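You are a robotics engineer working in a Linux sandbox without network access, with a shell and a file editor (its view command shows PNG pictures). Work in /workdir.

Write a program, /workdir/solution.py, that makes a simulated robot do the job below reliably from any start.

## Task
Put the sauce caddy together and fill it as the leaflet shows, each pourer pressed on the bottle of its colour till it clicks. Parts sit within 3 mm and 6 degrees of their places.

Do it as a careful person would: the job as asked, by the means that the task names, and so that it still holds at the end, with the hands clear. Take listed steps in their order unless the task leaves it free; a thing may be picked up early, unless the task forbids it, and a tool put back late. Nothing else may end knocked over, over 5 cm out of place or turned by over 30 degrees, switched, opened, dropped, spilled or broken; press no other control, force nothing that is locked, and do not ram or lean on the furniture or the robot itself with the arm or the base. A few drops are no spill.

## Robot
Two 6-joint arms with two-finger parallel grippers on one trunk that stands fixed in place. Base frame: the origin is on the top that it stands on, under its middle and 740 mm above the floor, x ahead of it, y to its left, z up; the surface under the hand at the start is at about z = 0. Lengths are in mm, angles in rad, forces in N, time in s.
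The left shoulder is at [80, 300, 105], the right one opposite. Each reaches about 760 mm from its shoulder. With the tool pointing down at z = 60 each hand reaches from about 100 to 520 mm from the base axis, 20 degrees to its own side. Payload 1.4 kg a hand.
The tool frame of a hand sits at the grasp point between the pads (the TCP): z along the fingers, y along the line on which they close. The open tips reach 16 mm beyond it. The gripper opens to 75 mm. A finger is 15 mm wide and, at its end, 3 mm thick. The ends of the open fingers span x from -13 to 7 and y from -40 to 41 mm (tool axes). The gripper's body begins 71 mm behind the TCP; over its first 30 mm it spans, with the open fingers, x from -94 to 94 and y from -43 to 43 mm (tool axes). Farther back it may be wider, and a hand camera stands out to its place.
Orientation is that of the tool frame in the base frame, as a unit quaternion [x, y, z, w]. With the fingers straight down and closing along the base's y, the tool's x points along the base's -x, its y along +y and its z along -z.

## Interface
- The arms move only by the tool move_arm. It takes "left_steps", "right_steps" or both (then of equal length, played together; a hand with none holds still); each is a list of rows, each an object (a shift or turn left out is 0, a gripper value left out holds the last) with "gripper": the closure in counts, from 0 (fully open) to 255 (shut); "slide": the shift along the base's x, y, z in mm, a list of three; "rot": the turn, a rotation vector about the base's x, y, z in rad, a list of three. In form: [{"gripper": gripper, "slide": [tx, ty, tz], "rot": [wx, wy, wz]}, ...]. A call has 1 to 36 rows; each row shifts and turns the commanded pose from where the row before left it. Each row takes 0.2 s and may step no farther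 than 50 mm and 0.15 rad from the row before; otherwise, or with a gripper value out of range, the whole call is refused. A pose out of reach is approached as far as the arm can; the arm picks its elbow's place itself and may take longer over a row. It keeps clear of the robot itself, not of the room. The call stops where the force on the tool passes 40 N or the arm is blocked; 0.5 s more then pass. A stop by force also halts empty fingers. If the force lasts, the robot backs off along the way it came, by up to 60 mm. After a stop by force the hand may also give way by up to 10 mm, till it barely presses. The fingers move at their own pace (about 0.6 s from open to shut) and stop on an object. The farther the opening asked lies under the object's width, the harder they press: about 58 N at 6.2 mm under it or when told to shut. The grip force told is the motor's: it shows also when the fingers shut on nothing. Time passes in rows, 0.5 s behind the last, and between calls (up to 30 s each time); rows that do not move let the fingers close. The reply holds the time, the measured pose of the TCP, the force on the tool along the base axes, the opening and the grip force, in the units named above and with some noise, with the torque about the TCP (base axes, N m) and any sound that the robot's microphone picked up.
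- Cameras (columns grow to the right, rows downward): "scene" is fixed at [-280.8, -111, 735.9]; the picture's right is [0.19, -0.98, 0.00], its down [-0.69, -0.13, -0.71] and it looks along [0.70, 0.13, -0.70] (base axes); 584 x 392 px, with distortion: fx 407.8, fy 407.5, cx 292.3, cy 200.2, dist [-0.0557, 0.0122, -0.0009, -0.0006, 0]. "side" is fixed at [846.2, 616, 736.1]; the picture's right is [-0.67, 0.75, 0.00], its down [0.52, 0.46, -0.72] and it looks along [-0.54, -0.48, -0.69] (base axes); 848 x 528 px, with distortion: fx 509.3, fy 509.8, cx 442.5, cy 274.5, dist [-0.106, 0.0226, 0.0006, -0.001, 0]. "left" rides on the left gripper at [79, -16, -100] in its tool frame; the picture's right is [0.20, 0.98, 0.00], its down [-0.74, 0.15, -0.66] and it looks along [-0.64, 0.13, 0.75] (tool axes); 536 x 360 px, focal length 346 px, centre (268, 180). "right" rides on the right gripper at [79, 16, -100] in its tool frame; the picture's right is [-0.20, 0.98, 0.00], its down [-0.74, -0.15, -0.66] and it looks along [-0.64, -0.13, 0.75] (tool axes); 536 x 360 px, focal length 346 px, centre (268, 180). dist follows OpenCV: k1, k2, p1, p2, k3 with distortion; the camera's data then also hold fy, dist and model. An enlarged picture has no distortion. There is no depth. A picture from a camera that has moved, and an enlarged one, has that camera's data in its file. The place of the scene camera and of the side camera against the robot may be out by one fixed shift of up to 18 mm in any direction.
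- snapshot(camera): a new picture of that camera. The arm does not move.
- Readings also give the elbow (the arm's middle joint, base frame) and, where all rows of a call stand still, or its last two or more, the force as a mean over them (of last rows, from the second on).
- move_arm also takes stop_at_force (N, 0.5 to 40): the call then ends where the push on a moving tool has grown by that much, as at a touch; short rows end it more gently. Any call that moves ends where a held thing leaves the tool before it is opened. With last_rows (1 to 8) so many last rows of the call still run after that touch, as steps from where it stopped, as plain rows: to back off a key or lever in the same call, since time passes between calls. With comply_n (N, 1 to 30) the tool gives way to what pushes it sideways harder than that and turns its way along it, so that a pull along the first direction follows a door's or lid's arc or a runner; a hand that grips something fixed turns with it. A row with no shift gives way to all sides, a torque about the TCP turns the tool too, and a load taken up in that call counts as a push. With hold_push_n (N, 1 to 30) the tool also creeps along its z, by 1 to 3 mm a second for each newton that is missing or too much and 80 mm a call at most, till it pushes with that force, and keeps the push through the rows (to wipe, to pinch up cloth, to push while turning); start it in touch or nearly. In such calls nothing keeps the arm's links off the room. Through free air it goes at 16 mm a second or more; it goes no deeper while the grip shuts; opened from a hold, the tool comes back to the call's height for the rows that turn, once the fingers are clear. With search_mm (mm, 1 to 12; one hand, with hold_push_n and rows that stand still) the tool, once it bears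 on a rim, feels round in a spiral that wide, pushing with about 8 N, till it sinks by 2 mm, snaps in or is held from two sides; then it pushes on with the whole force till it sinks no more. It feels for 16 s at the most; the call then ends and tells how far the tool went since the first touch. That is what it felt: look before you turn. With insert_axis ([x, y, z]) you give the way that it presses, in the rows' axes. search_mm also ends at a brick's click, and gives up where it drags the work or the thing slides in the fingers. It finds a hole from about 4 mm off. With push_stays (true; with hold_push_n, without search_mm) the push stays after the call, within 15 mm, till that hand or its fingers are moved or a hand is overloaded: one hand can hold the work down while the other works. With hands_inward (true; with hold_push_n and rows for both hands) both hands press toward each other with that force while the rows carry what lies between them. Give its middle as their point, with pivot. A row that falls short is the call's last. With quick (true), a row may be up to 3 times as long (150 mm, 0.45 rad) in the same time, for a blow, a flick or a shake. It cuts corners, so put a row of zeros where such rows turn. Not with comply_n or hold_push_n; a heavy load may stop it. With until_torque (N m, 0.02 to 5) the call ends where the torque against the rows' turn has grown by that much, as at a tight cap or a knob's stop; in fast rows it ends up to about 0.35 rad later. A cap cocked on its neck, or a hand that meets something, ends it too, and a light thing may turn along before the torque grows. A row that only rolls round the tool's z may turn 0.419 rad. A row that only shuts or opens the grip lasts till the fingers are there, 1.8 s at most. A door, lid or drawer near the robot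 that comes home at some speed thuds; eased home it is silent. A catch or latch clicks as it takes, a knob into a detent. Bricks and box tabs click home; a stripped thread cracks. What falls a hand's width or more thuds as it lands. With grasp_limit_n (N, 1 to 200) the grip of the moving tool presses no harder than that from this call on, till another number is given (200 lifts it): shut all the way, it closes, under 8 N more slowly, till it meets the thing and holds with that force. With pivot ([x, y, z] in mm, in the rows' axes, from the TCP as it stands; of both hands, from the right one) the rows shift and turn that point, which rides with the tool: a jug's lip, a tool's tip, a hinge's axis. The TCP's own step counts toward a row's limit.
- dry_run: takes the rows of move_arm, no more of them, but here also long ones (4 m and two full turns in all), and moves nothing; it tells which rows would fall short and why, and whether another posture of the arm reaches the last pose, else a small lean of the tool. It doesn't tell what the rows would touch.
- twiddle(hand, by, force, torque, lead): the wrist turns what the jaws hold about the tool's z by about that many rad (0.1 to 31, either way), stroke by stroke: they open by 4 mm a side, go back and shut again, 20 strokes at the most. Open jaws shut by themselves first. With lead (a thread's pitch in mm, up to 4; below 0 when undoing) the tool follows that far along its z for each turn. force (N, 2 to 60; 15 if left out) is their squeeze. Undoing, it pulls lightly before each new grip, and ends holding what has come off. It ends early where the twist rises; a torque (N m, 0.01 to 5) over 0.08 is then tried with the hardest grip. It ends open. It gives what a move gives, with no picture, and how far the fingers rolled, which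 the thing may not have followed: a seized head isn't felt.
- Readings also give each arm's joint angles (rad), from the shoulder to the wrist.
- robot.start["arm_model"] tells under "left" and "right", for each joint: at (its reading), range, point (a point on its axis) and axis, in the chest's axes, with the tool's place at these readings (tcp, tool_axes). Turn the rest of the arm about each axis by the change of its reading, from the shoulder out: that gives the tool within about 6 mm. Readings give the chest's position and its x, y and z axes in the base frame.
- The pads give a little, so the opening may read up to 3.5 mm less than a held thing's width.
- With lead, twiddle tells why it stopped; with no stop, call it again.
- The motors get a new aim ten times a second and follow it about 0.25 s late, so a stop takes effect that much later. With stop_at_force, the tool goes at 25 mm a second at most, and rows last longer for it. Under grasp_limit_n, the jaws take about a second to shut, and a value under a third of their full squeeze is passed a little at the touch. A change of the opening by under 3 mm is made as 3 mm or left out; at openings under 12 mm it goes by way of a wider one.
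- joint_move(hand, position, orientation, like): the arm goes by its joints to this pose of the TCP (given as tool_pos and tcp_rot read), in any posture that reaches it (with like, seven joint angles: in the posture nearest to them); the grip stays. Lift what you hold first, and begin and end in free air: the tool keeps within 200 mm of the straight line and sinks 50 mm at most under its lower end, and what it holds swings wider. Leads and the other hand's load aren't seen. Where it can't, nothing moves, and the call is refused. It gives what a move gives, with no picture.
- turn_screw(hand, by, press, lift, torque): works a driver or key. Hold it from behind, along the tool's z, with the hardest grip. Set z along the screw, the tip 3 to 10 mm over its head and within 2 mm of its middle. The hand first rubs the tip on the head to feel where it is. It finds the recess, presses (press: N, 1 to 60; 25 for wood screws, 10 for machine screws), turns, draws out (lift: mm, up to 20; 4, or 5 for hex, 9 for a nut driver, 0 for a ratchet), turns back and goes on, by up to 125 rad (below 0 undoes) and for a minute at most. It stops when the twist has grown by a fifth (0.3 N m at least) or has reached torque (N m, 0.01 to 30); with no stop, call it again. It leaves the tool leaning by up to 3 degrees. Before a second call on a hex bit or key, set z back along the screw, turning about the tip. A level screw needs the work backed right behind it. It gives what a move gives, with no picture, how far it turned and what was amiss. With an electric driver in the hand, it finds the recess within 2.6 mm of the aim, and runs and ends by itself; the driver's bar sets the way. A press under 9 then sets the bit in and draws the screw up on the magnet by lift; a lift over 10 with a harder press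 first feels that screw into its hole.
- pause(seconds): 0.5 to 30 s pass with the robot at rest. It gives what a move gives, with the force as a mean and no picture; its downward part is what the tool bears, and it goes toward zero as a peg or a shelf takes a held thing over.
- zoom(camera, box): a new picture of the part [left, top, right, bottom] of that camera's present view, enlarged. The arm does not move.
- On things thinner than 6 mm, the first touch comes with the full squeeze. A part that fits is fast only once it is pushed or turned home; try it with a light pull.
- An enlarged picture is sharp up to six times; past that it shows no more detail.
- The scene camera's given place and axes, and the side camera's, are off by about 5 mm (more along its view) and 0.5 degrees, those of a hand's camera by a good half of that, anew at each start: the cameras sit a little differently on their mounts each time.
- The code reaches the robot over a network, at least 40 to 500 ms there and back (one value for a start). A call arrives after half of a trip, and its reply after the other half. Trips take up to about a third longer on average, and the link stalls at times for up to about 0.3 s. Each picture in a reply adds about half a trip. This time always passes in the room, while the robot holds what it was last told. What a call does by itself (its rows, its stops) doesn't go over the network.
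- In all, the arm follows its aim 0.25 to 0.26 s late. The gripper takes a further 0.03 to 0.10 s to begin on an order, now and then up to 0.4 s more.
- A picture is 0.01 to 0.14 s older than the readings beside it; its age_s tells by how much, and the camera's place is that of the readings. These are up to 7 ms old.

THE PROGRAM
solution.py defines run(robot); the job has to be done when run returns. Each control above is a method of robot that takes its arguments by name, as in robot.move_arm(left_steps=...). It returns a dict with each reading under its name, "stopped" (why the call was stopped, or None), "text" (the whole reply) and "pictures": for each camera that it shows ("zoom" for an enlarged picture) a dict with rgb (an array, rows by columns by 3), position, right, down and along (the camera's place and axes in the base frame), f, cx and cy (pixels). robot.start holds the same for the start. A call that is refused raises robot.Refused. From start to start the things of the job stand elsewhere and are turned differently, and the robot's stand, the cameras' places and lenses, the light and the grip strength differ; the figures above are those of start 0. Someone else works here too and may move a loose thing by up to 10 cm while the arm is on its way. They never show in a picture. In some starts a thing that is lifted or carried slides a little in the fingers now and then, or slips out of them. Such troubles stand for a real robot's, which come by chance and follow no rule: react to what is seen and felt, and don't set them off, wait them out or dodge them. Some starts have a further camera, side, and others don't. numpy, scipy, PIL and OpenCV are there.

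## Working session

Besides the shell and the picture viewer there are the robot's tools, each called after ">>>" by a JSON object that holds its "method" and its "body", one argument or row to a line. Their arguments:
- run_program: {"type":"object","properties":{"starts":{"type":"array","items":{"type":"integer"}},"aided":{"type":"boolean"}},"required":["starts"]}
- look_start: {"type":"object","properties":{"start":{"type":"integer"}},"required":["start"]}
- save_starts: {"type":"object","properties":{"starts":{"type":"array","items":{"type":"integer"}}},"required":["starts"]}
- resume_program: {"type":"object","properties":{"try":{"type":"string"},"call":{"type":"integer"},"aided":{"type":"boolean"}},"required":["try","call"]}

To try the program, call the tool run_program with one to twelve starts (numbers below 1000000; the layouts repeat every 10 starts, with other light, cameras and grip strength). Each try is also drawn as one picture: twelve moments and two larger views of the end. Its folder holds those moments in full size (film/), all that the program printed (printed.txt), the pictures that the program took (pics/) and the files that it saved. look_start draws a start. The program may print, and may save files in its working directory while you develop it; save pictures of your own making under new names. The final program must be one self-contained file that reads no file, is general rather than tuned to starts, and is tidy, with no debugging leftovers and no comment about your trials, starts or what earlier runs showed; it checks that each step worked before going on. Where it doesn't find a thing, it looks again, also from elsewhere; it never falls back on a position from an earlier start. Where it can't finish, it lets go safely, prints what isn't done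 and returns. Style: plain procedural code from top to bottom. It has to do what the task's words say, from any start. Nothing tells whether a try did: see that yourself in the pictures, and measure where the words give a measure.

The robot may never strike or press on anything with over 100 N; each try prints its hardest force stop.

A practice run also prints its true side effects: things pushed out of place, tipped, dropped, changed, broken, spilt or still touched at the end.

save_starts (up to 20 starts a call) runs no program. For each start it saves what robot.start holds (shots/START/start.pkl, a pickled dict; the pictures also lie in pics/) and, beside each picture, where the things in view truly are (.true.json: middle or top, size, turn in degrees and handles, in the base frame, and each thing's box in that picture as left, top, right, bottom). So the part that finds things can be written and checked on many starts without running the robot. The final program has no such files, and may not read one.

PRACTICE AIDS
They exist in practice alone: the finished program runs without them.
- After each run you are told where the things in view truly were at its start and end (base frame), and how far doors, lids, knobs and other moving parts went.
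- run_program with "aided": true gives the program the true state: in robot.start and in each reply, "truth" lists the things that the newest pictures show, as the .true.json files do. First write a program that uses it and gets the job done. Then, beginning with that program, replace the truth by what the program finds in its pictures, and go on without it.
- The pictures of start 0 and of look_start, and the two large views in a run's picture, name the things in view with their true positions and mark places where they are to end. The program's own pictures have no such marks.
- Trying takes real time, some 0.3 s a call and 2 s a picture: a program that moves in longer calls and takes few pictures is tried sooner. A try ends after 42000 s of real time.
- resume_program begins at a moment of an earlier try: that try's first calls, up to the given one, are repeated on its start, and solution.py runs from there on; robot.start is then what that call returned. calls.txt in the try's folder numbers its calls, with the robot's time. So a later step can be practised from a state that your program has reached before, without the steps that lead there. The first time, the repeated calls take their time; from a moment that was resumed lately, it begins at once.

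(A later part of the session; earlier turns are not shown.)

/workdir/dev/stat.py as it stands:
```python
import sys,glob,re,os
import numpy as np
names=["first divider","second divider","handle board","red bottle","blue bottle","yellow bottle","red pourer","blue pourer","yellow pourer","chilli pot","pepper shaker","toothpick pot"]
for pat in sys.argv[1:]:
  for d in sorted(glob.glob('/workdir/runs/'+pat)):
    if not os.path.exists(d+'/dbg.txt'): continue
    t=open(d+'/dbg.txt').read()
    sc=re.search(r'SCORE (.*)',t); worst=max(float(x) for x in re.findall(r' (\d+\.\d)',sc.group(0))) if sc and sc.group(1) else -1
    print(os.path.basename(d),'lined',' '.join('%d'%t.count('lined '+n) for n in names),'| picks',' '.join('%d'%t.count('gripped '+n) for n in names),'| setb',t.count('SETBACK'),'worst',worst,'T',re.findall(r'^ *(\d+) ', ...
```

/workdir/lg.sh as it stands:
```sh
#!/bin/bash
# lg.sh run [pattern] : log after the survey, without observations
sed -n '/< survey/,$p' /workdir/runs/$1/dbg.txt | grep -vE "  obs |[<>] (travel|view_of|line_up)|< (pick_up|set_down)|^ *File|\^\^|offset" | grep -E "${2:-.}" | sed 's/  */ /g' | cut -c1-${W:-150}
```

>>> {"method": "run_program", "body": {
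  "starts": [90,91,92,93,94,95,96,97,98,99,81,85],
  "aided": true
}}

```text
start 90: the program ran to its end; ended at 944 s after 703 calls; force stops 0; side effects: none; picture: runs/034_start90/film.png
truly, at the start (base frame, mm): caddy middle [515.0, 100.0, 23.0], turned 48.0 degrees; divider middle [514.0, 443.0, 25.0], turned -157.0 degrees; divider middle [537.0, 388.0, 25.0], turned -157.0 degrees; handle board middle [560.0, 333.0, 80.0], turned -157.0 degrees; soy bottle middle [426.0, -61.0, 52.0], turned 59.0 degrees; vinegar bottle middle [196.0, -35.0, 52.0], turned 80.0 degrees; oil bottle middle [136.0, -142.0, 52.0], turned -58.0 degrees; chilli pot middle [23.0, 153.0, 39.0], turned -118.0 degrees; pepper shaker middle [165.0, 55.0, 39.0], turned -43.0 degrees; toothpick pot middle [301.0, 27.0, 35.0], turned -32.0 degrees; red pourer middle [290.0, 288.0, 15.0], turned -61.0 degrees; blue pourer middle [153.0, 206.0, 15.0], turned -45.0 degrees; yellow pourer middle [342.0, -16.0, 15.0], turned -40.0 degrees; divider holder middle [537.0, 388.0, 9.0], turned -157.0 degrees; leaflet middle [610.0, -106.0, 133.0], turned -135.0 degrees
truly, at the end (base frame, mm): caddy middle [357.0, 172.0, 23.0], turned 25.0 degrees; divider middle [330.0, 160.0, 26.0], turned 115.0 degrees; divider middle [383.0, 185.0, 26.0], turned 115.0 degrees; handle board middle [357.0, 172.0, 81.0], turned -155.0 degrees; soy bottle middle [292.0, 174.0, 58.0], turned 75.0 degrees; vinegar bottle middle [345.0, 197.0, 58.0], turned 138.0 degrees; oil bottle middle [398.0, 224.0, 58.0], turned 8.0 degrees; chilli pot middle [316.0, 121.0, 45.0], turned -113.0 degrees; pepper shaker middle [370.0, 146.0, 45.0], turned -18.0 degrees; toothpick pot middle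 [422.0, 170.0, 41.0], turned -17.0 degrees; red pourer middle [292.0, 174.0, 112.0], turned -86.0 degrees; blue pourer middle [345.0, 197.0, 112.0], turned 71.0 degrees; yellow pourer middle [398.0, 224.0, 112.0], turned 36.0 degrees
The caddy is put together and filled.

start 91: the program ran to its end; ended at 1067 s after 733 calls; force stops 0; side effects: none; picture: runs/034_start91/film.png
truly, at the start (base frame, mm): caddy middle [453.0, -60.0, 23.0], turned 30.0 degrees; divider middle [747.0, -49.0, 25.0], turned 166.0 degrees; divider middle [732.0, -108.0, 25.0], turned 166.0 degrees; handle board middle [717.0, -166.0, 80.0], turned 166.0 degrees; soy bottle middle [89.0, -8.0, 52.0], turned -177.0 degrees; vinegar bottle middle [249.0, 49.0, 52.0], turned -118.0 degrees; oil bottle middle [201.0, -106.0, 52.0], turned -159.0 degrees; chilli pot middle [273.0, -204.0, 39.0], turned -128.0 degrees; pepper shaker middle [365.0, 96.0, 39.0], turned 12.0 degrees; toothpick pot middle [71.0, -101.0, 35.0], turned -26.0 degrees; red pourer middle [272.0, 159.0, 15.0], turned 152.0 degrees; blue pourer middle [544.0, 77.0, 15.0], turned 118.0 degrees; yellow pourer middle [272.0, -36.0, 15.0], turned 123.0 degrees; leaflet middle [514.0, -360.0, 133.0], turned -178.0 degrees; divider holder middle [732.0, -108.0, 9.0], turned 166.0 degrees
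truly, at the end (base frame, mm): caddy middle [342.0, -130.0, 23.0], turned 44.0 degrees; divider middle [321.0, -151.0, 26.0], turned 135.0 degrees; divider middle [363.0, -109.0, 26.0], turned 134.0 degrees; handle board middle [342.0, -131.0, 81.0], turned -136.0 degrees; soy bottle middle [280.0, -151.0, 58.0], turned -32.0 degrees; vinegar bottle middle [321.0, -109.0, 58.0], turned -134.0 degrees; oil bottle middle [364.0, -69.0, 58.0], turned -154.0 degrees; chilli pot middle [321.0, -192.0, 45.0], turned -132.0 degrees; pepper shaker middle [363.0, -152.0, 45.0], turned -62.0 degrees; toothpick pot middle [405.0, -111.0, 41.0], turned -91.0 degrees; red pourer middle [280.0, -151.0, 112.0], turned 87.0 degrees; blue pourer middle [321.0, -109.0, 112.0], turned 73.0 degrees; yellow pourer middle [364.0, -69.0, 112.0], turned 118.0 degrees
The caddy is put together and filled.

start 92: the program ran to its end; ended at 832 s after 551 calls; force stops 0; side effects: none; picture: runs/034_start92/film.png
truly, at the start (base frame, mm): caddy middle [334.0, 119.0, 23.0], turned 121.0 degrees; divider middle [508.0, 488.0, 25.0], turned -153.0 degrees; divider middle [535.0, 435.0, 25.0], turned -153.0 degrees; handle board middle [562.0, 381.0, 80.0], turned -153.0 degrees; soy bottle middle [436.0, 13.0, 52.0], turned 124.0 degrees; vinegar bottle middle [53.0, -70.0, 52.0], turned -40.0 degrees; oil bottle middle [455.0, 277.0, 52.0], turned 172.0 degrees; chilli pot middle [246.0, 28.0, 39.0], turned 139.0 degrees; pepper shaker middle [178.0, -92.0, 39.0], turned 116.0 degrees; toothpick pot middle [255.0, 328.0, 35.0], turned 64.0 degrees; red pourer middle [158.0, -10.0, 15.0], turned -81.0 degrees; blue pourer middle [348.0, 323.0, 15.0],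 turned 151.0 degrees; yellow pourer middle [351.0, -93.0, 15.0], turned 53.0 degrees; leaflet middle [567.0, -70.0, 133.0], turned -137.0 degrees; divider holder middle [535.0, 435.0, 9.0], turned -153.0 degrees
truly, at the end (base frame, mm): caddy middle [334.0, 120.0, 23.0], turned 121.0 degrees; divider middle [349.0, 95.0, 26.0], turned -149.0 degrees; divider middle [318.0, 145.0, 26.0], turned -149.0 degrees; handle board middle [334.0, 120.0, 81.0], turned 121.0 degrees; soy bottle middle [338.0, 53.0, 58.0], turned 127.0 degrees; vinegar bottle middle [309.0, 104.0, 58.0], turned -98.0 degrees; oil bottle middle [278.0, 156.0, 58.0], turned 134.0 degrees; chilli pot middle [389.0, 85.0, 45.0], turned -179.0 degrees; pepper shaker middle [358.0, 136.0, 45.0], turned -163.0 degrees; toothpick pot middle [327.0, 186.0, 41.0], turned 56.0 degrees; red pourer middle [338.0, 53.0, 112.0], turned -30.0 degrees; blue pourer middle [309.0, 104.0, 112.0], turned 92.0 degrees; yellow pourer middle [278.0, 156.0, 112.0], turned 94.0 degrees
The caddy is put together and filled.

start 93: the program ran to its end; ended at 1087 s after 782 calls; force stops 0; side effects: none; picture: runs/034_start93/film.png
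truly, at the start (base frame, mm): caddy middle [437.0, 26.0, 23.0], turned -89.0 degrees; divider middle [715.0, 93.0, 25.0], turned 166.0 degrees; divider middle [701.0, 34.0, 25.0], turned 166.0 degrees; handle board middle [686.0, -24.0, 80.0], turned 166.0 degrees; soy bottle middle [306.0, -21.0, 52.0], turned 30.0 degrees; vinegar bottle middle [316.0, 73.0, 52.0], turned 111.0 degrees; oil bottle middle [211.0, -113.0, 52.0], turned -89.0 degrees; chilli pot middle [384.0, 201.0, 39.0], turned -35.0 degrees; pepper shaker middle [232.0, 119.0, 39.0], turned -113.0 degrees; toothpick pot middle [21.0, -151.0, 35.0], turned -124.0 degrees; red pourer middle [1.0, 92.0, 15.0], turned -65.0 degrees; blue pourer middle [160.0, 131.0, 15.0], turned 91.0 degrees; yellow pourer middle [185.0, 4.0, 15.0], turned -152.0 degrees; leaflet middle [354.0, -351.0, 133.0], turned -174.0 degrees; divider holder middle [701.0, 34.0, 9.0], turned 166.0 degrees
truly, at the end (base frame, mm): caddy middle [413.0, 208.0, 23.0], turned -39.0 degrees; divider middle [391.0, 227.0, 26.0], turned -129.0 degrees; divider middle [436.0, 189.0, 26.0], turned -129.0 degrees; handle board middle [414.0, 208.0, 81.0], turned 141.0 degrees; soy bottle middle [385.0, 268.0, 58.0], turned 74.0 degrees; vinegar bottle middle [432.0, 230.0, 58.0], turned 150.0 degrees; oil bottle middle [476.0, 194.0, 58.0], turned -9.0 degrees; chilli pot middle [349.0, 222.0, 45.0], turned -80.0 degrees; pepper shaker middle [395.0, 184.0, 45.0], turned -82.0 degrees; toothpick pot middle [441.0, 147.0, 41.0], turned 88.0 degrees; red pourer middle [385.0, 268.0, 112.0], turned 28.0 degrees; blue pourer middle [432.0, 230.0, 112.0], turned 141.0 degrees; yellow pourer middle [476.0, 194.0, 112.0], turned -91.0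 degrees; leaflet middle [354.0, -351.0, 133.0], turned -174.0 degrees
The caddy is put together and filled.

start 94: the program ran to its end; ended at 1438 s after 1108 calls; force stops 0; side effects: none; picture: runs/034_start94/film.png
truly, at the start (base frame, mm): caddy middle [404.0, -106.0, 23.0], turned 50.0 degrees; divider middle [637.0, 119.0, 25.0], turned 176.0 degrees; divider middle [633.0, 59.0, 25.0], turned 176.0 degrees; handle board middle [629.0, -1.0, 80.0], turned 176.0 degrees; soy bottle middle [28.0, 104.0, 52.0], turned -68.0 degrees; vinegar bottle middle [242.0, -210.0, 52.0], turned -19.0 degrees; oil bottle middle [213.0, -121.0, 52.0], turned -84.0 degrees; chilli pot middle [190.0, 15.0, 39.0], turned 32.0 degrees; pepper shaker middle [46.0, -101.0, 39.0], turned -23.0 degrees; toothpick pot middle [347.0, 115.0, 35.0], turned -76.0 degrees; red pourer middle [258.0, 86.0, 15.0], turned -36.0 degrees; blue pourer middle [179.0, 78.0, 15.0], turned -166.0 degrees; yellow pourer middle [489.0, 119.0, 15.0], turned 116.0 degrees; leaflet middle [521.0, -377.0, 133.0], turned -176.0 degrees; divider holder middle [633.0, 59.0, 9.0], turned 176.0 degrees
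truly, at the end (base frame, mm): caddy middle [339.0, -94.0, 23.0], turned 68.0 degrees; divider middle [328.0, -121.0, 26.0], turned 158.0 degrees; divider middle [349.0, -66.0, 26.0], turned 158.0 degrees; handle board middle [339.0, -93.0, 81.0], turned 68.0 degrees; soy bottle middle [290.0, -137.0, 58.0], turned -154.0 degrees; vinegar bottle middle [312.0, -82.0, 58.0], turned -147.0 degrees; oil bottle middle [334.0, -29.0, 58.0], turned -85.0 degrees; chilli pot middle [343.0, -157.0, 45.0], turned 140.0 degrees; pepper shaker middle [367.0, -103.0, 45.0], turned -84.0 degrees; toothpick pot middle [388.0, -50.0, 41.0], turned -157.0 degrees; red pourer middle [290.0, -137.0, 112.0], turned -67.0 degrees; blue pourer middle [312.0, -82.0, 112.0], turned 172.0 degrees; yellow pourer middle [334.0, -29.0, 112.0], turned 93.0 degrees
The caddy is put together and filled.

start 95: the program ran to its end; ended at 887 s after 622 calls; force stops 0; side effects: none; picture: runs/034_start95/film.png
truly, at the start (base frame, mm): caddy middle [428.0, 27.0, 23.0], turned -177.0 degrees; divider middle [640.0, 167.0, 25.0], turned -158.0 degrees; divider middle [662.0, 112.0, 25.0], turned -158.0 degrees; handle board middle [685.0, 56.0, 80.0], turned -158.0 degrees; soy bottle middle [289.0, -153.0, 52.0], turned -91.0 degrees; vinegar bottle middle [190.0, -256.0, 52.0], turned 95.0 degrees; oil bottle middle [201.0, -113.0, 52.0], turned 130.0 degrees; chilli pot middle [235.0, 41.0, 39.0], turned -162.0 degrees; pepper shaker middle [88.0, 87.0, 39.0], turned -136.0 degrees; toothpick pot middle [283.0, -57.0, 35.0], turned -60.0 degrees; red pourer middle [316.0, 301.0, 15.0], turned 126.0 degrees; blue pourer middle [410.0, 210.0, 15.0], turned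 -11.0 degrees; yellow pourer middle [204.0, -50.0, 15.0], turned 98.0 degrees; leaflet middle [567.0, -286.0, 133.0], turned -172.0 degrees; divider holder middle [662.0, 112.0, 9.0], turned -158.0 degrees
truly, at the end (base frame, mm): caddy middle [329.0, 84.0, 23.0], turned 102.0 degrees; divider middle [335.0, 56.0, 26.0], turned -168.0 degrees; divider middle [322.0, 113.0, 26.0], turned -168.0 degrees; handle board middle [329.0, 84.0, 81.0], turned 102.0 degrees; soy bottle middle [312.0, 21.0, 58.0], turned -59.0 degrees; vinegar bottle middle [299.0, 78.0, 58.0], turned 148.0 degrees; oil bottle middle [288.0, 136.0, 58.0], turned 163.0 degrees; chilli pot middle [370.0, 33.0, 45.0], turned -70.0 degrees; pepper shaker middle [357.0, 91.0, 45.0], turned -73.0 degrees; toothpick pot middle [346.0, 149.0, 41.0], turned 33.0 degrees; red pourer middle [312.0, 21.0, 112.0], turned 78.0 degrees; blue pourer middle [299.0, 78.0, 112.0], turned 122.0 degrees; yellow pourer middle [288.0, 136.0, 112.0], turned 150.0 degrees
The caddy is put together and filled.

start 96: the program ran to its end; ended at 1276 s after 1095 calls; force stops 0; side effects: none; picture: runs/034_start96/film.png
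truly, at the start (base frame, mm): caddy middle [455.0, 135.0, 23.0], turned 41.0 degrees; divider middle [491.0, 481.0, 25.0], turned -146.0 degrees; divider middle [525.0, 431.0, 25.0], turned -146.0 degrees; handle board middle [558.0, 381.0, 80.0], turned -146.0 degrees; soy bottle middle [146.0, 165.0, 52.0], turned -23.0 degrees; vinegar bottle middle [348.0, -230.0, 52.0], turned 59.0 degrees; oil bottle middle [172.0, -4.0, 52.0], turned 85.0 degrees; chilli pot middle [211.0, 58.0, 39.0], turned 53.0 degrees; pepper shaker middle [380.0, 323.0, 39.0], turned 126.0 degrees; toothpick pot middle [455.0, -185.0, 35.0], turned 93.0 degrees; red pourer middle [66.0, 147.0, 15.0], turned -40.0 degrees; blue pourer middle [345.0, 28.0, 15.0], turned -77.0 degrees; yellow pourer middle [420.0, -123.0, 15.0], turned 139.0 degrees; divider holder middle [525.0, 431.0, 9.0], turned -146.0 degrees; leaflet middle [689.0, -2.0, 133.0], turned -143.0 degrees
truly, at the end (base frame, mm): caddy middle [395.0, 172.0, 23.0], turned 32.0 degrees; divider middle [369.0, 157.0, 26.0], turned 122.0 degrees; divider middle [419.0, 188.0, 26.0], turned 122.0 degrees; handle board middle [395.0, 173.0, 81.0], turned -148.0 degrees; soy bottle middle [330.0, 165.0, 58.0], turned 39.0 degrees; vinegar bottle middle [377.0, 196.0, 58.0], turned 132.0 degrees; oil bottle middle [428.0, 228.0, 58.0], turned 137.0 degrees; chilli pot middle [361.0, 115.0, 45.0], turned 74.0 degrees; pepper shaker middle [409.0, 149.0, 45.0], turned 77.0 degrees; toothpick pot middle [459.0, 178.0, 41.0], turned 173.0 degrees; red pourer middle [330.0, 165.0, 112.0], turned -19.0 degrees; blue pourer middle [377.0, 196.0, 112.0], turned 165.0 degrees; yellow pourer middle [428.0, 228.0, 112.0], turned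 132.0 degrees
The caddy is put together and filled.

start 97: the program ran to its end; ended at 1210 s after 894 calls; force stops 0; side effects: none; picture: runs/034_start97/film.png
truly, at the start (base frame, mm): caddy middle [401.0, -17.0, 23.0], turned 173.0 degrees; divider middle [725.0, 81.0, 25.0], turned 173.0 degrees; divider middle [717.0, 22.0, 25.0], turned 173.0 degrees; handle board middle [710.0, -38.0, 80.0], turned 173.0 degrees; soy bottle middle [575.0, -59.0, 52.0], turned -152.0 degrees; vinegar bottle middle [-64.0, -125.0, 52.0], turned -42.0 degrees; oil bottle middle [348.0, 111.0, 52.0], turned 15.0 degrees; chilli pot middle [181.0, -169.0, 39.0], turned -90.0 degrees; pepper shaker middle [117.0, -83.0, 39.0], turned -52.0 degrees; toothpick pot middle [204.0, 13.0, 35.0], turned -160.0 degrees; red pourer middle [53.0, 99.0, 15.0], turned 154.0 degrees; blue pourer middle [371.0, -143.0, 15.0], turned -154.0 degrees; yellow pourer middle [357.0, 223.0, 15.0], turned -7.0 degrees; leaflet middle [428.0, -352.0, 133.0], turned 178.0 degrees; divider holder middle [717.0, 22.0, 9.0], turned 173.0 degrees
truly, at the end (base frame, mm): caddy middle [400.0, -14.0, 23.0], turned 173.0 degrees; divider middle [429.0, -18.0, 26.0], turned 84.0 degrees; divider middle [371.0, -11.0, 26.0], turned 84.0 degrees; handle board middle [400.0, -15.0, 81.0], turned 173.0 degrees; soy bottle middle [455.0, -51.0, 58.0], turned -91.0 degrees; vinegar bottle middle [396.0, -44.0, 58.0], turned -159.0 degrees; oil bottle middle [336.0, -38.0, 58.0], turned -11.0 degrees; chilli pot middle [462.0, 9.0, 45.0], turned -47.0 degrees; pepper shaker middle [404.0, 14.0, 45.0], turned 1.0 degrees; toothpick pot middle [345.0, 21.0, 41.0], turned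 -168.0 degrees; red pourer middle [455.0, -51.0, 112.0], turned 87.0 degrees; blue pourer middle [396.0, -44.0, 112.0], turned -151.0 degrees; yellow pourer middle [336.0, -38.0, 112.0], turned -53.0 degrees; leaflet middle [428.0, -352.0, 133.0], turned 178.0 degrees
The caddy is put together and filled.

start 98: the program ran to its end; ended at 800 s after 625 calls; force stops 0; side effects: none; picture: runs/034_start98/film.png
truly, at the start (base frame, mm): caddy middle [293.0, 331.0, 23.0], turned -14.0 degrees; divider middle [566.0, 444.0, 25.0], turned -139.0 degrees; divider middle [605.0, 399.0, 25.0], turned -139.0 degrees; handle board middle [645.0, 354.0, 80.0], turned -139.0 degrees; soy bottle middle [185.0, -228.0, 52.0], turned 48.0 degrees; vinegar bottle middle [400.0, -38.0, 52.0], turned -152.0 degrees; oil bottle middle [390.0, 84.0, 52.0], turned -141.0 degrees; chilli pot middle [241.0, 0.0, 39.0], turned 52.0 degrees; pepper shaker middle [446.0, 29.0, 39.0], turned 134.0 degrees; toothpick pot middle [470.0, 131.0, 35.0], turned -105.0 degrees; red pourer middle [170.0, 98.0, 15.0], turned -116.0 degrees; blue pourer middle [345.0, -130.0, 15.0], turned 115.0 degrees; yellow pourer middle [268.0, 137.0, 15.0], turned 103.0 degrees; divider holder middle [605.0, 399.0, 9.0], turned -139.0 degrees; leaflet middle [584.0, -125.0, 133.0], turned -136.0 degrees
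truly, at the end (base frame, mm): caddy middle [291.0, 330.0, 23.0], turned -15.0 degrees; divider middle [262.0, 338.0, 26.0], turned -105.0 degrees; divider middle [320.0, 323.0, 26.0], turned -105.0 degrees; handle board middle [291.0, 331.0, 81.0], turned 165.0 degrees; soy bottle middle [241.0, 374.0, 58.0], turned 79.0 degrees; vinegar bottle middle [298.0, 358.0, 58.0], turned -106.0 degrees; oil bottle middle [356.0, 344.0, 58.0], turned -83.0 degrees; chilli pot middle [228.0, 316.0, 45.0], turned 107.0 degrees; pepper shaker middle [285.0, 302.0, 45.0], turned -163.0 degrees; toothpick pot middle [340.0, 286.0, 41.0], turned -39.0 degrees; red pourer middle [241.0, 374.0, 112.0], turned -31.0 degrees; blue pourer middle [298.0, 358.0, 112.0], turned -120.0 degrees; yellow pourer middle [356.0, 344.0, 112.0], turned 148.0 degrees
The caddy is put together and filled.

start 99: the program ran to its end; ended at 1044 s after 786 calls; force stops 0; side effects: none; picture: runs/034_start99/film.png
truly, at the start (base frame, mm): caddy middle [360.0, 129.0, 23.0], turned -56.0 degrees; divider middle [573.0, -75.0, 25.0], turned 172.0 degrees; divider middle [564.0, -134.0, 25.0], turned 172.0 degrees; handle board middle [556.0, -194.0, 80.0], turned 172.0 degrees; soy bottle middle [247.0, -195.0, 52.0], turned -156.0 degrees; vinegar bottle middle [65.0, -136.0, 52.0], turned -40.0 degrees; oil bottle middle [261.0, -118.0, 52.0], turned 24.0 degrees; chilli pot middle [-17.0, -217.0, 39.0], turned -143.0 degrees; pepper shaker middle [161.0, -56.0, 39.0], turned -10.0 degrees; toothpick pot middle [359.0, -107.0, 35.0], turned 80.0 degrees; red pourer middle [190.0, 109.0, 15.0], turned 178.0 degrees; blue pourer middle [143.0, 215.0, 15.0],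 turned -14.0 degrees; yellow pourer middle [294.0, -56.0, 15.0], turned 6.0 degrees; leaflet middle [352.0, -403.0, 133.0], turned 177.0 degrees; divider holder middle [564.0, -134.0, 9.0], turned 172.0 degrees
truly, at the end (base frame, mm): caddy middle [298.0, 106.0, 23.0], turned -76.0 degrees; divider middle [291.0, 134.0, 26.0], turned -166.0 degrees; divider middle [306.0, 77.0, 26.0], turned -166.0 degrees; handle board middle [299.0, 105.0, 81.0], turned -76.0 degrees; soy bottle middle [311.0, 171.0, 58.0], turned 179.0 degrees; vinegar bottle middle [327.0, 114.0, 58.0], turned 64.0 degrees; oil bottle middle [341.0, 55.0, 58.0], turned 28.0 degrees; chilli pot middle [256.0, 155.0, 45.0], turned -59.0 degrees; pepper shaker middle [269.0, 99.0, 45.0], turned 25.0 degrees; toothpick pot middle [286.0, 42.0, 41.0], turned 104.0 degrees; red pourer middle [311.0, 171.0, 112.0], turned -37.0 degrees; blue pourer middle [327.0, 114.0, 112.0], turned 1.0 degrees; yellow pourer middle [341.0, 55.0, 112.0], turned 20.0 degrees; leaflet middle [352.0, -403.0, 133.0], turned 177.0 degrees
The caddy is put together and filled.

start 81: the program ran to its end; ended at 1495 s after 976 calls; force stops 0; side effects: none; picture: runs/034_start81/film.png
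truly, at the start (base frame, mm): caddy middle [453.0, -60.0, 23.0], turned 30.0 degrees; divider middle [747.0, -49.0, 25.0], turned 166.0 degrees; divider middle [732.0, -108.0, 25.0], turned 166.0 degrees; handle board middle [717.0, -166.0, 80.0], turned 166.0 degrees; soy bottle middle [89.0, -8.0, 52.0], turned -177.0 degrees; vinegar bottle middle [249.0, 49.0, 52.0], turned -118.0 degrees; oil bottle middle [201.0, -106.0, 52.0], turned -159.0 degrees; chilli pot middle [273.0, -204.0, 39.0], turned -128.0 degrees; pepper shaker middle [365.0, 96.0, 39.0], turned 12.0 degrees; toothpick pot middle [71.0, -101.0, 35.0], turned -26.0 degrees; red pourer middle [272.0, 159.0, 15.0], turned 152.0 degrees; blue pourer middle [544.0, 77.0, 15.0], turned 118.0 degrees; yellow pourer middle [272.0, -36.0, 15.0], turned 123.0 degrees; leaflet middle [514.0, -360.0, 133.0], turned -178.0 degrees; divider holder middle [732.0, -108.0, 9.0], turned 166.0 degrees
truly, at the end (base frame, mm): caddy middle [398.0, -68.0, 23.0], turned 15.0 degrees; divider middle [369.0, -74.0, 26.0], turned 105.0 degrees; divider middle [426.0, -60.0, 26.0], turned 105.0 degrees; handle board middle [398.0, -67.0, 81.0], turned -165.0 degrees; soy bottle middle [330.0, -60.0, 58.0], turned -64.0 degrees; vinegar bottle middle [389.0, -38.0, 58.0], turned 116.0 degrees; oil bottle middle [447.0, -24.0, 58.0], turned 175.0 degrees; chilli pot middle [273.0, -204.0, 39.0], turned -128.0 degrees; pepper shaker middle [365.0, 96.0, 39.0], turned 12.0 degrees; toothpick pot middle [71.0, -101.0, 35.0], turned -26.0 degrees; red pourer middle [330.0, -60.0, 112.0], turned 55.0 degrees; blue pourer middle [159.0, -138.0, 15.0], turned -49.0 degrees; yellow pourer middle [271.0, -32.0, 15.0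], turned 126.0 degrees
Gave up: the blue pourer can't be set down as it is held
Not done: blue pourer, yellow pourer, chilli pot, pepper shaker, toothpick pot

start 85: the program ran to its end; ended at 1382 s after 768 calls; force stops 0; side effects: none; picture: runs/034_start85/film.png
truly, at the start (base frame, mm): caddy middle [428.0, 27.0, 23.0], turned -177.0 degrees; divider middle [640.0, 167.0, 25.0], turned -158.0 degrees; divider middle [662.0, 112.0, 25.0], turned -158.0 degrees; handle board middle [685.0, 56.0, 80.0], turned -158.0 degrees; soy bottle middle [289.0, -153.0, 52.0], turned -91.0 degrees; vinegar bottle middle [190.0, -256.0, 52.0], turned 95.0 degrees; oil bottle middle [201.0, -113.0, 52.0], turned 130.0 degrees; chilli pot middle [235.0, 41.0, 39.0], turned -162.0 degrees; pepper shaker middle [88.0, 87.0, 39.0], turned -136.0 degrees; toothpick pot middle [283.0, -57.0, 35.0], turned -60.0 degrees; red pourer middle [316.0, 301.0, 15.0], turned 126.0 degrees; blue pourer middle [410.0, 210.0, 15.0], turned -11.0 degrees; yellow pourer middle [204.0, -50.0, 15.0], turned 98.0 degrees; leaflet middle [567.0, -286.0, 133.0], turned -172.0 degrees; divider holder middle [662.0, 112.0, 9.0], turned -158.0 degrees
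truly, at the end (base frame, mm): caddy middle [426.0, 28.0, 23.0], turned -176.0 degrees; divider middle [455.0, 30.0, 26.0], turned 94.0 degrees; divider middle [396.0, 26.0, 26.0], turned 94.0 degrees; handle board middle [425.0, 28.0, 81.0], turned -176.0 degrees; soy bottle middle [485.0, 3.0, 58.0], turned -86.0 degrees; vinegar bottle middle [429.0, -2.0, 58.0], turned 88.0 degrees; oil bottle middle [368.0, -5.0, 58.0], turned 158.0 degrees; chilli pot middle [482.0, 62.0, 45.0], turned -127.0 degrees; pepper shaker middle [423.0, 58.0, 45.0], turned -82.0 degrees; toothpick pot middle [365.0, 53.0, 41.0], turned -56.0 degrees; red pourer middle [485.0, 3.0, 112.0], turned 138.0 degrees; blue pourer middle [429.0, -2.0, 112.0], turned 32.0 degrees; yellow pourer middle [368.0, -5.0, 112.0], turned 82.0 degrees
The caddy is put together and filled.
```

```bash
cd /workdir; cd dev; python3 stat.py '034*' 2>&1 | cut -c1-220 | tail -40; cd ..; grep -c . runs/034_start81/dbg.txt; W=170 ./lg.sh 034_start81 "FAKE|SETBACK|plan|STOPPED|JUMP|placed|lose|gripped" | tail -90
```

```text
034_start81 lined 1 1 1 1 2 1 1 6 0 0 0 0 | picks 1 1 1 1 2 2 1 1 0 0 0 0 | setb 17 worst 392.2 T 1494 
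034_start85 lined 1 1 1 1 1 1 1 1 1 1 1 1 | picks 1 1 1 2 1 2 1 1 1 1 1 1 | setb 3 worst 2.0 T 1381 
034_start90 lined 1 1 1 1 1 1 1 1 1 1 1 1 | picks 1 1 1 1 5 1 1 2 1 1 1 1 | setb 1 worst 1.9 T 944 
034_start91 lined 1 1 1 1 2 1 1 1 1 2 2 1 | picks 1 1 1 1 2 2 1 1 1 2 2 1 | setb 0 worst 1.6 T 1066 
034_start92 lined 1 1 1 1 1 1 1 1 1 1 1 1 | picks 1 1 1 1 1 1 1 1 1 1 1 1 | setb 0 worst 1.9 T 831 
034_start93 lined 1 1 1 1 3 1 7 1 1 2 1 1 | picks 1 1 1 1 4 1 1 1 1 2 1 1 | setb 1 worst 1.5 T 1087 
034_start94 lined 1 2 2 1 1 1 1 5 1 2 1 2 | picks 1 1 1 2 2 8 1 1 1 2 2 2 | setb 1 worst 3.0 T 1438 
034_start95 lined 1 1 1 1 1 1 1 1 1 1 1 1 | picks 1 1 1 1 2 1 1 1 1 1 1 1 | setb 0 worst 1.3 T 887 
034_start96 lined 4 1 1 1 2 1 1 4 2 1 1 2 | picks 1 1 1 4 2 3 1 1 1 2 2 2 | setb 1 worst 2.6 T 1276 
034_start97 lined 2 1 1 2 1 1 2 2 2 1 1 1 | picks 1 1 1 2 1 2 1 1 1 1 1 3 | setb 0 worst 2.7 T 1210 
034_start98 lined 1 1 1 1 2 1 1 2 1 1 1 1 | picks 1 1 1 1 2 1 1 1 1 1 1 2 | setb 0 worst 1.8 T 800 
034_start99 lined 3 2 1 1 1 1 1 1 1 1 1 1 | picks 1 1 1 2 3 1 1 1 1 1 1 1 | setb 0 worst 2.4 T 1043 
1850
1008 JUMP red pourer [ -3.5 -12.9 0.2] on red bottle at [314.0, -71.0, 111.0] tilt 24
1008 JUMP blue bottle [-5.2 -9.8 0.3] on caddy at [354.0, -77.0, 58.0] tilt 0
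1008 JUMP blue pourer [-5. 8. 4.1] on left at [282.0, -98.0, 137.0] tilt 89
1008 JUMP yellow bottle [-6.6 -6.8 0.4] on caddy at [407.0, -52.0, 58.0] tilt 0
1072 JUMP caddy [4. 5. 0.] on None at [374.0, -97.0, 23.0] tilt 0
1072 JUMP first divider [4. 5. 0.] on caddy at [347.0, -109.0, 26.0] tilt 1
1072 JUMP second divider [5. 5. 0.] on caddy at [401.0, -84.0, 26.0] tilt 0
1072 JUMP handle board [5. 5. 0.] on caddy at [375.0, -96.0, 81.0] tilt 0
1072 JUMP red bottle [5. 6. 0.] on caddy at [313.0, -83.0, 61.0] tilt 24
1072 JUMP red pourer [4. 7. 0.] on red bottle at [321.0, -62.0, 111.0] tilt 24
1072 JUMP blue bottle [5. 6. 0.] on caddy at [361.0, -69.0, 58.0] tilt 0
1072 JUMP yellow bottle [6. 5. 0.] on caddy at [415.0, -45.0, 58.0] tilt 0
1084 JUMP caddy [3. 6. 0.] on None at [377.0, -91.0, 23.0] tilt 0
1084 JUMP first divider [1. 6. 0.] on caddy at [349.0, -102.0, 26.0] tilt 0
1084 JUMP handle board [2. 5. 0.] on caddy at [377.0, -91.0, 81.0] tilt 0
1084 JUMP red pourer [5. 0. 1.] on red bottle at [326.0, -63.0, 113.0] tilt 20
1084 JUMP blue bottle [3. 6. 0.] on caddy at [364.0, -63.0, 58.0] tilt 0
1084 JUMP yellow bottle [5. 3. 0.] on caddy at [420.0, -42.0, 58.0] tilt 0
1086 SETBACK the blue pourer did not click
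1099 JUMP caddy [ -8.9 -12.7 0.3] on None at [377.0, -91.0, 23.0] tilt 0
1099 JUMP first divider [ -8.1 -14.6 0.2] on caddy at [349.0, -102.0, 26.0] tilt 0
1099 JUMP second divider [ -9.8 -10.8 0.3] on caddy at [404.0, -80.0, 26.0] tilt 0
1099 JUMP handle board [ -9. -12.7 0.3] on caddy at [377.0, -91.0, 81.0] tilt 0
1099 JUMP red bottle [ -9.1 -17.3 0.2] on caddy at [317.0, -79.0, 61.0] tilt 20
1099 JUMP red pourer [ -9.2 -17.3 0.2] on red bottle at [326.0, -63.0, 113.0] tilt 20
1099 JUMP blue bottle [-11. -13.6 0.3] on caddy at [364.0, -63.0, 58.0] tilt 0
1099 JUMP blue pourer [-5.1 4. 0.3] on left at [290.0, -84.0, 141.0] tilt 87
1099 JUMP yellow bottle [-12.5 -9.8 0.3] on caddy at [420.0, -42.0, 58.0] tilt 0
1172 JUMP red bottle [3. 5. 0.] on caddy at [320.0, -70.0, 61.0] tilt 23
1172 JUMP red pourer [4. 5. 0.] on red bottle at [330.0, -50.0, 111.0] tilt 23
1172 JUMP blue bottle [4. 4. 0.] on caddy at [369.0, -59.0, 58.0] tilt 0
1188 JUMP first divider [2. 5. 0.] on caddy at [355.0, -92.0, 26.0] tilt 0
1188 JUMP red bottle [3. 5. 0.] on caddy at [323.0, -64.0, 61.0] tilt 24
1188 JUMP red pourer [ 4. 7. -1.] on red bottle at [333.0, -44.0, 111.0] tilt 24
1188 JUMP blue pourer [ 4. 2. -2.6] on left at [297.0, -95.0, 120.0] tilt 88
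1190 SETBACK the blue pourer did not click
1203 JUMP caddy [-5.7 -8.4 0.2] on None at [383.0, -83.0, 23.0] tilt 0
1203 JUMP first divider [-5.2 -9.7 0.2] on caddy at [355.0, -92.0, 26.0] tilt 0
1203 JUMP second divider [-6.2 -7.2 0.3] on caddy at [410.0, -73.0, 26.0] tilt 0
1203 JUMP handle board [-5.8 -8.4 0.2] on caddy at [383.0, -83.0, 81.0] tilt 0
1203 JUMP red bottle [ -6.1 -11.4 0.1] on caddy at [323.0, -64.0, 61.0] tilt 24
1203 JUMP red pourer [ -6.2 -11.4 0.1] on red bottle at [333.0, -44.0, 111.0] tilt 24
1203 JUMP blue bottle [-7.1 -8.9 0.2] on caddy at [372.0, -55.0, 58.0] tilt 0
1203 JUMP yellow bottle [-8. -6.4 0.3] on caddy at [428.0, -36.0, 58.0] tilt 0
1274 JUMP caddy [5. 5. 0.] on None at [388.0, -78.0, 23.0] tilt 0
1274 JUMP first divider [5. 5. 0.] on caddy at [360.0, -87.0, 26.0] tilt 0
1274 JUMP second divider [4. 4. 0.] on caddy at [415.0, -69.0, 26.0] tilt 0
1274 JUMP handle board [4. 4. 0.] on caddy at [388.0, -78.0, 81.0] tilt 0
1274 JUMP red bottle [4. 5. 0.] on caddy at [328.0, -58.0, 61.0] tilt 24
1274 JUMP red pourer [5. 6. 0.] on red bottle at [339.0, -38.0, 111.0] tilt 24
1274 JUMP blue bottle [5. 4. 0.] on caddy at [377.0, -50.0, 58.0] tilt 0
1274 JUMP yellow bottle [6. 3. 0.] on caddy at [434.0, -32.0, 58.0] tilt 0
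1291 SETBACK the blue pourer did not click
1300 JUMP caddy [-6.6 -7.6 0.2] on None at [389.0, -76.0, 23.0] tilt 0
1300 JUMP first divider [-6.2 -8.8 0.2] on caddy at [361.0, -84.0, 26.0] tilt 0
1300 JUMP second divider [-6.9 -6.5 0.3] on caddy at [417.0, -67.0, 26.0] tilt 0
1300 JUMP handle board [-6.7 -7.6 0.2] on caddy at [390.0, -75.0, 81.0] tilt 0
1300 JUMP red bottle [ -7. -10.3 0.1] on caddy at [331.0, -56.0, 61.0] tilt 22
1300 JUMP red pourer [ -7.1 -10.3 0.1] on red bottle at [342.0, -39.0, 112.0] tilt 22
1300 JUMP blue bottle [-7.9 -8.1 0.2] on caddy at [380.0, -47.0, 58.0] tilt 0
1300 JUMP yellow bottle [-8.5 -5.7 0.3] on caddy at [436.0, -30.0, 58.0] tilt 0
1362 JUMP red bottle [4. 4. 0.] on caddy at [335.0, -50.0, 61.0] tilt 24
1362 JUMP red pourer [4. 4. 0.] on red bottle at [347.0, -31.0, 111.0] tilt 24
1362 JUMP yellow bottle [5. 3. 0.] on caddy at [442.0, -27.0, 58.0] tilt 0
1381 JUMP red bottle [ -8. -13. -3.] on caddy at [331.0, -58.0, 58.0] tilt 3
1381 JUMP red pourer [-15. -27. 0.] on red bottle at [333.0, -56.0, 113.0] tilt 3
1383 JUMP red pourer [-3. -4. -1.] on red bottle at [330.0, -60.0, 112.0] tilt 0
1383 SETBACK the blue pourer did not click
1396 JUMP caddy [-8.1 -8.1 0.2] on None at [398.0, -68.0, 23.0] tilt 0
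1396 JUMP first divider [-7.8 -9.3 0.2] on caddy at [369.0, -74.0, 26.0] tilt 0
1396 JUMP second divider [-8.4 -6.9 0.2] on caddy at [426.0, -60.0, 26.0] tilt 0
1396 JUMP handle board [-8.2 -8. 0.2] on caddy at [398.0, -67.0, 81.0] tilt 0
1396 JUMP red bottle [ -8.7 -10.9 0.1] on caddy at [330.0, -60.0, 58.0] tilt 0
1396 JUMP red pourer [ -8.7 -10.8 0.1] on red bottle at [330.0, -60.0, 112.0] tilt 0
1396 JUMP blue bottle [-9.5 -8.5 0.2] on caddy at [389.0, -38.0, 58.0] tilt 0
1396 JUMP blue pourer [-1.9 7.1 0.7] on left at [124.0, -162.0, 31.0] tilt 89
1396 JUMP yellow bottle [-10.1 -5.9 0.2] on caddy at [447.0, -24.0, 58.0] tilt 0
1400 JUMP blue pourer [ 20.2 14.3 -12.4] on left at [134.0, -153.0, 18.0] tilt 74
1406 SETBACK the blue pourer can't be held over its place
1408 JUMP blue pourer [ 3.3 1.8 -6.1] on left at [141.0, -149.0, 56.0] tilt 79
1408 SETBACK the blue pourer can't be set down as it is held
1417 SETBACK the blue pourer can't be set down as it is held
1426 SETBACK the blue pourer can't be set down as it is held
1436 SETBACK the blue pourer can't be set down as it is held
1436 SETBACK the blue pourer can't be set down as it is held
1436 SETBACK the blue pourer can't be set down as it is held
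1436 SETBACK the blue pourer can't be set down as it is held
1436 SETBACK the blue pourer can't be set down as it is held
1436 SETBACK the blue pourer can't be set down as it is held
1484 STOPPED stopped in row 36 (left hand): touch
```

```bash
cd /workdir; cat src/i_skills.py | sed -n 60,260p
```

```text
def take_hold(name, hand, grasp):
    """Close a hand on a thing; the grasp is the tool's pose in the thing's frame."""
    carrier, width = rests_on[name], width_at(name, grasp)
    park(OTHER[hand])
    set_opening(hand, width + spare_for(name))
    need(travel(hand, solve(hand, backed_off(name, carrier, pose_of(name) @ grasp))[0]), f"no way to the {name}")
    unsettle(name)
    names = [other for other in (carrier, name) if other in MODELS]
    need(look(hand, names, name in BOARDS or carrier in SIDE), f"the {name} is not where it was")
    slide_to(hand, backed_off(name, carrier, pose_of(name) @ grasp))
    reached = slide_to(hand, pose_of(name) @ grasp, 5, stop_at_force=12)
    if reached:
        settle(hand, pose_of(name) @ grasp, 0.6)
        if width != MODELS[name]["grip"]:  # for a board's edges the fingertips go down to what it lies on
            slide_to(hand, pose_of(name) @ grasp @ shift(0, 0, 9), 1.5, stop_at_force=6)
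        set_opening(hand, 0, grasp_limit_n=40 if name in BOTTLES + POTS else 200)
    else:
        shun(hand)
    say('gripped', name, 'width', arms[hand]['opening'], 'force', rig['reply'][hand + '_grasp_force'])
    if not (reached and width - 5 < arms[hand]["opening"] < width + 3):
        rig["doubtful"].add(name)
        let_go(name, hand, width)
        raise Setback(f"the fingers missed the {name}")


def let_go(name, hand, width):
    set_opening(hand, width + spare_for(name))
    if arms[hand]["opening"] < width + spare_for(name) - 2:  # the fingers bear on something and would drag it along
        set_opening(hand, (width + arms[hand]["opening"]) / 2)
    slide_to(hand, backed_off(name, rests_on[name], pose_of(hand)), 8)


def grasp_thing(name, hand, grasp):
    """Take hold of a thing so that it moves with the hand from now on."""
    take_hold(name, hand, grasp)
    off = to_step(inv(pose_of(hand)) @ pose_of(name) @ grasp) * (1, 0, 1, 0, 1, 0)
    put(name, hand, from_step(off) @ inv(grasp), sigmas(0.55, 0.35))


def pick_up(name, hand, tool, height):
    """Take a thing with the tool at this pose, and lift it."""
    grasp_thing(name, hand, inv(pose_of(name)) @ tool)
    need(slide_to(hand, shift(0, 0, height) @ pose_of(hand), 6), f"the {name} did not come up")


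def hand_over(name):
    """Pass a held thing to the other hand, which takes it so that it can set it upright."""
    giver, hold = rests_on[name], inv(belief[name])
    cost, pose, grasp = best_handover(name, giver, hold)
    need(cost < np.inf, f"the {name} can't be set down as it is held")
    say('plan handover', name, giver, 'cost %.1f tilts %.0f %.0f' % (cost, 180 - np.degrees(lean(hold)), 180 - np.degrees(lean(grasp))), pose[:3, 3], hand_gaps(name, giver, hold, grasp[None]))
    need(travel(giver, solve(giver, pose @ hold)[0]), f"no way for the {name}")
    unsettle(name, 2)
    grasp_thing(name, OTHER[giver], grasp)
    let_go(name, giver, width_at(name, hold))
    park(giver)


def tool_over(name, carrier, place, height, aside=(0, 0)):
    """The pose of the tool that has the thing in it this high above a place on a carrier."""
    return shift(*aside, height) @ pose_of(carrier) @ place @ inv(belief[name])


def height_over(name, carrier, place):
    return pose_of(name)[2, 3] - (pose_of(carrier) @ place)[2, 3]


def steady(name, carrier, place, height, tries=5, aside=(0, 0)):
    """Trim the command until the foot of a held thing is right above its place. Gives what is left, in tolerances."""
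    skin, tolerance = MODELS[name]["skin"], 0.4 if name in BOARDS else 0.5 if name in POURERS else 0.7
    foot = apply(belief[name], skin[skin[:, 2] == 0])
    return settle(rests_on[name], tool_over(name, carrier, place, height, aside), tolerance, foot, tries) / tolerance


def line_up(name, carrier, place, height, aside=(0, 0), looks=4):
    """Hold a thing above its place, and correct until the cameras see it there."""
    hand, names = rests_on[name], keys_of(carrier)[::-1] + [name] + carried_by(name)
    for other in names:
        unsettle(other, 1 if other == name else 0.5)
    for attempt in range(looks):
        need(look(hand, names, carrier is not None), f"the {name} or its place is not where it was")
        if attempt and steady(name, carrier, place, height, 0, aside) < 1.5:
            return
        need(slide_to(hand, tool_over(name, carrier, place, height, aside), 5), f"the {name} met something")
        if steady(name, carrier, place, height, 5, aside) > 8:
            shun(hand)
            raise Setback(f"the {name} can't be held over its place")


def feel_down(name, carrier, place, heights, aside, limit):
    """Lower a held thing step by step, keeping it over its place. False once the push on it has grown by the limit."""
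    hand, pushes = rests_on[name], []
    for height in heights:
        trim(hand, np.array([0.5, 0.5, 0, 0.5, 0.5, 0.5]))
        moved = slide_to(hand, tool_over(name, carrier, place, height, aside), rest=2)
        pushes.append(arms[hand]["force"][2])
        relative(' feel', name, carrier, place)
        if not moved or pushes[-1] > max(0, pushes[0]) + limit:
            return False
    return True


def lead_in(name, carrier, place):
    """Carry a thing to its place and lower it till it is a few mm short of its seat.

    Where it comes to bear on a rim, it is lifted and tried again a little to the side.
    """
    hand, clear, snug = rests_on[name], clear_height(carrier), name in BOARDS or carrier in BOTTLES
    outwards = pose_of("caddy")[:2, 1] * (0 if carrier is None or name in BOARDS else -8 if name in POTS else 8)
    need(travel(hand, solve(hand, tool_over(name, carrier, place, clear + 14, outwards))[0]), f"no way for the {name}")
    for attempt in range(12):
        play = (0.6 if name in BOARDS else 0.85) * np.sqrt(max(attempt - 1, 0))
        aside = play * np.array([np.cos(2.4 * attempt), np.sin(2.4 * attempt)])
        line_up(name, carrier, place, clear + 6, aside, 3 if snug else 1)
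        relative('lined', name, carrier, place)
        if not snug or feel_down(name, carrier, place, clear + np.arange(4, -6.5, -1.3), aside, 3.5 + 0.2 * attempt):
            slide_to(hand, tool_over(name, carrier, place, 4, aside), 5, stop_at_force=7)
        relative('lowered', name, carrier, place)
        if height_over(name, carrier, place) < 7:
            return
        slide_to(hand, tool_over(name, carrier, place, clear + 8, aside), 5)
        if attempt % 3 == 0:
            closer_view(OTHER[hand], name)
    raise Setback(f"the {name} does not go in")


def press_on(hand):
    """Press a held pourer straight down till it clicks, and ease off the way it came. True if it clicked."""
    arm = arms[hand]
    start, aims = arm["read"], [arm["aim"]]
    while "snap" not in rig["sounds"] and arm["force"][2] < 35 and len(aims) < 30:
        stray = between(arm["read"], start) * (0.5, 0.5, 0, 0.6, 0.6, 0.6)
        aims.append(stepped(arm["aim"], stray - (0, 0, 2 if arm["force"][2] < 28 else 1, 0, 0, 0)))
        moved = send(hand, 3 * aims[-1:])
        relative('press %d' % len(aims), held_by(hand), *PLACES[held_by(hand)])
        if not moved:
            return "snap" in rig["sounds"]
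    send(hand, aims[-2::-1] + 2 * aims[:1])
    return "snap" in rig["sounds"]


def set_down(name, carrier, place):
    """Lower a held thing the last few mm onto its seat, let go, and see that it stays."""
    hand = rests_on[name]
    if carrier == "caddy" and name not in BOARDS:
        slide_to(hand, tool_over(name, carrier, place, 2.5), 3, stop_at_force=6)
        line_up(name, carrier, place, 2.5, looks=1)
        slide_to(hand, tool_over(name, carrier, place, 0.5), 2, stop_at_force=6)
        steady(name, carrier, place, 0.5)
    else:
        slide_to(hand, tool_over(name, carrier, place, -1.5 if name in BOARDS else -0.7), 2, stop_at_force=6)
    relative('seated', name, carrier, place)
    off = to_step(inv(pose_of(carrier) @ place) @ pose_of(name))
    put(name, carrier, place if name in BOARDS else place @ shift(*off[:2], 0), np.zeros(6))
    for other in keys_of(name):
        unsettle(other, 0.5 if other == "caddy" else 1)
    let_go(name, hand, arms[hand]["opening"] + 1)
    need(look(hand, keys_of(name)[::-1] + carried_by(name), carrier is not None), f"the {name} did not stay")
    relative('placed', name, carrier, place)


def nearest_turn(name, carrier, place):
    """A place for a round thing, turned as the thing now is."""
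    return place @ rot(Z, heading(inv(pose_of(carrier) @ place) @ pose_of(name)))


def fasten(name, bottle, place):
    """Click a held pourer onto its bottle; then lift the bottle a little by it and set it in the middle of its cell."""
    hand = rests_on[name]
    if not press_on(hand):
        slide_to(hand, tool_over(name, bottle, place, 25), 4)
        unsettle(bottle, 3)
        raise Setback(f"the {name} did not click")
    rig["clicked"].add(name)
    put(bottle, hand, belief[name] @ inv(PLACES[name][1]), sigmas((0.7, 0.7, 0.7), (0.7, 0.7, 0)))
    put(name, bottle, PLACES[name][1], sigmas(0.2, 0.2))
    set_down(bottle, "caddy", nearest_turn(bottle, *PLACES[bottle]))


def leaving_costs(name, carrier, place):
    """What it costs to leave a held thing at a place on a carrier, for each of its like-looking turns."""
    hand = rests_on[name]
    costs, ways = grade_at(hand, name, carrier, pose_of(carrier) @ place, SPARE_TO_LET_GO, (), inv(belief[name])[None])
    return costs[:, 0] + arm_work(solve(hand, ways[:, 0, 0])[0], true_angles(hand, arms[hand])[None])[:, 0]


def deliver(name, carrier, place):
    """Bring the thing in a hand to a place on a carrier, turned as suits the arm best."""
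    costs = leaving_costs(name, carrier, place)
    need(costs.min() < np.inf, f"the {name} can't be set down as it is held")
    place = place @ MODELS[name]["turns"][costs.argmin()]
    rig["sounds"] = ""
    lead_in(name, carrier, place)
    if carrier in BOTTLES:
        fasten(name, carrier, place)
    else:
        set_down(name, carrier, place)


def transfer(name, carrier, place):
```

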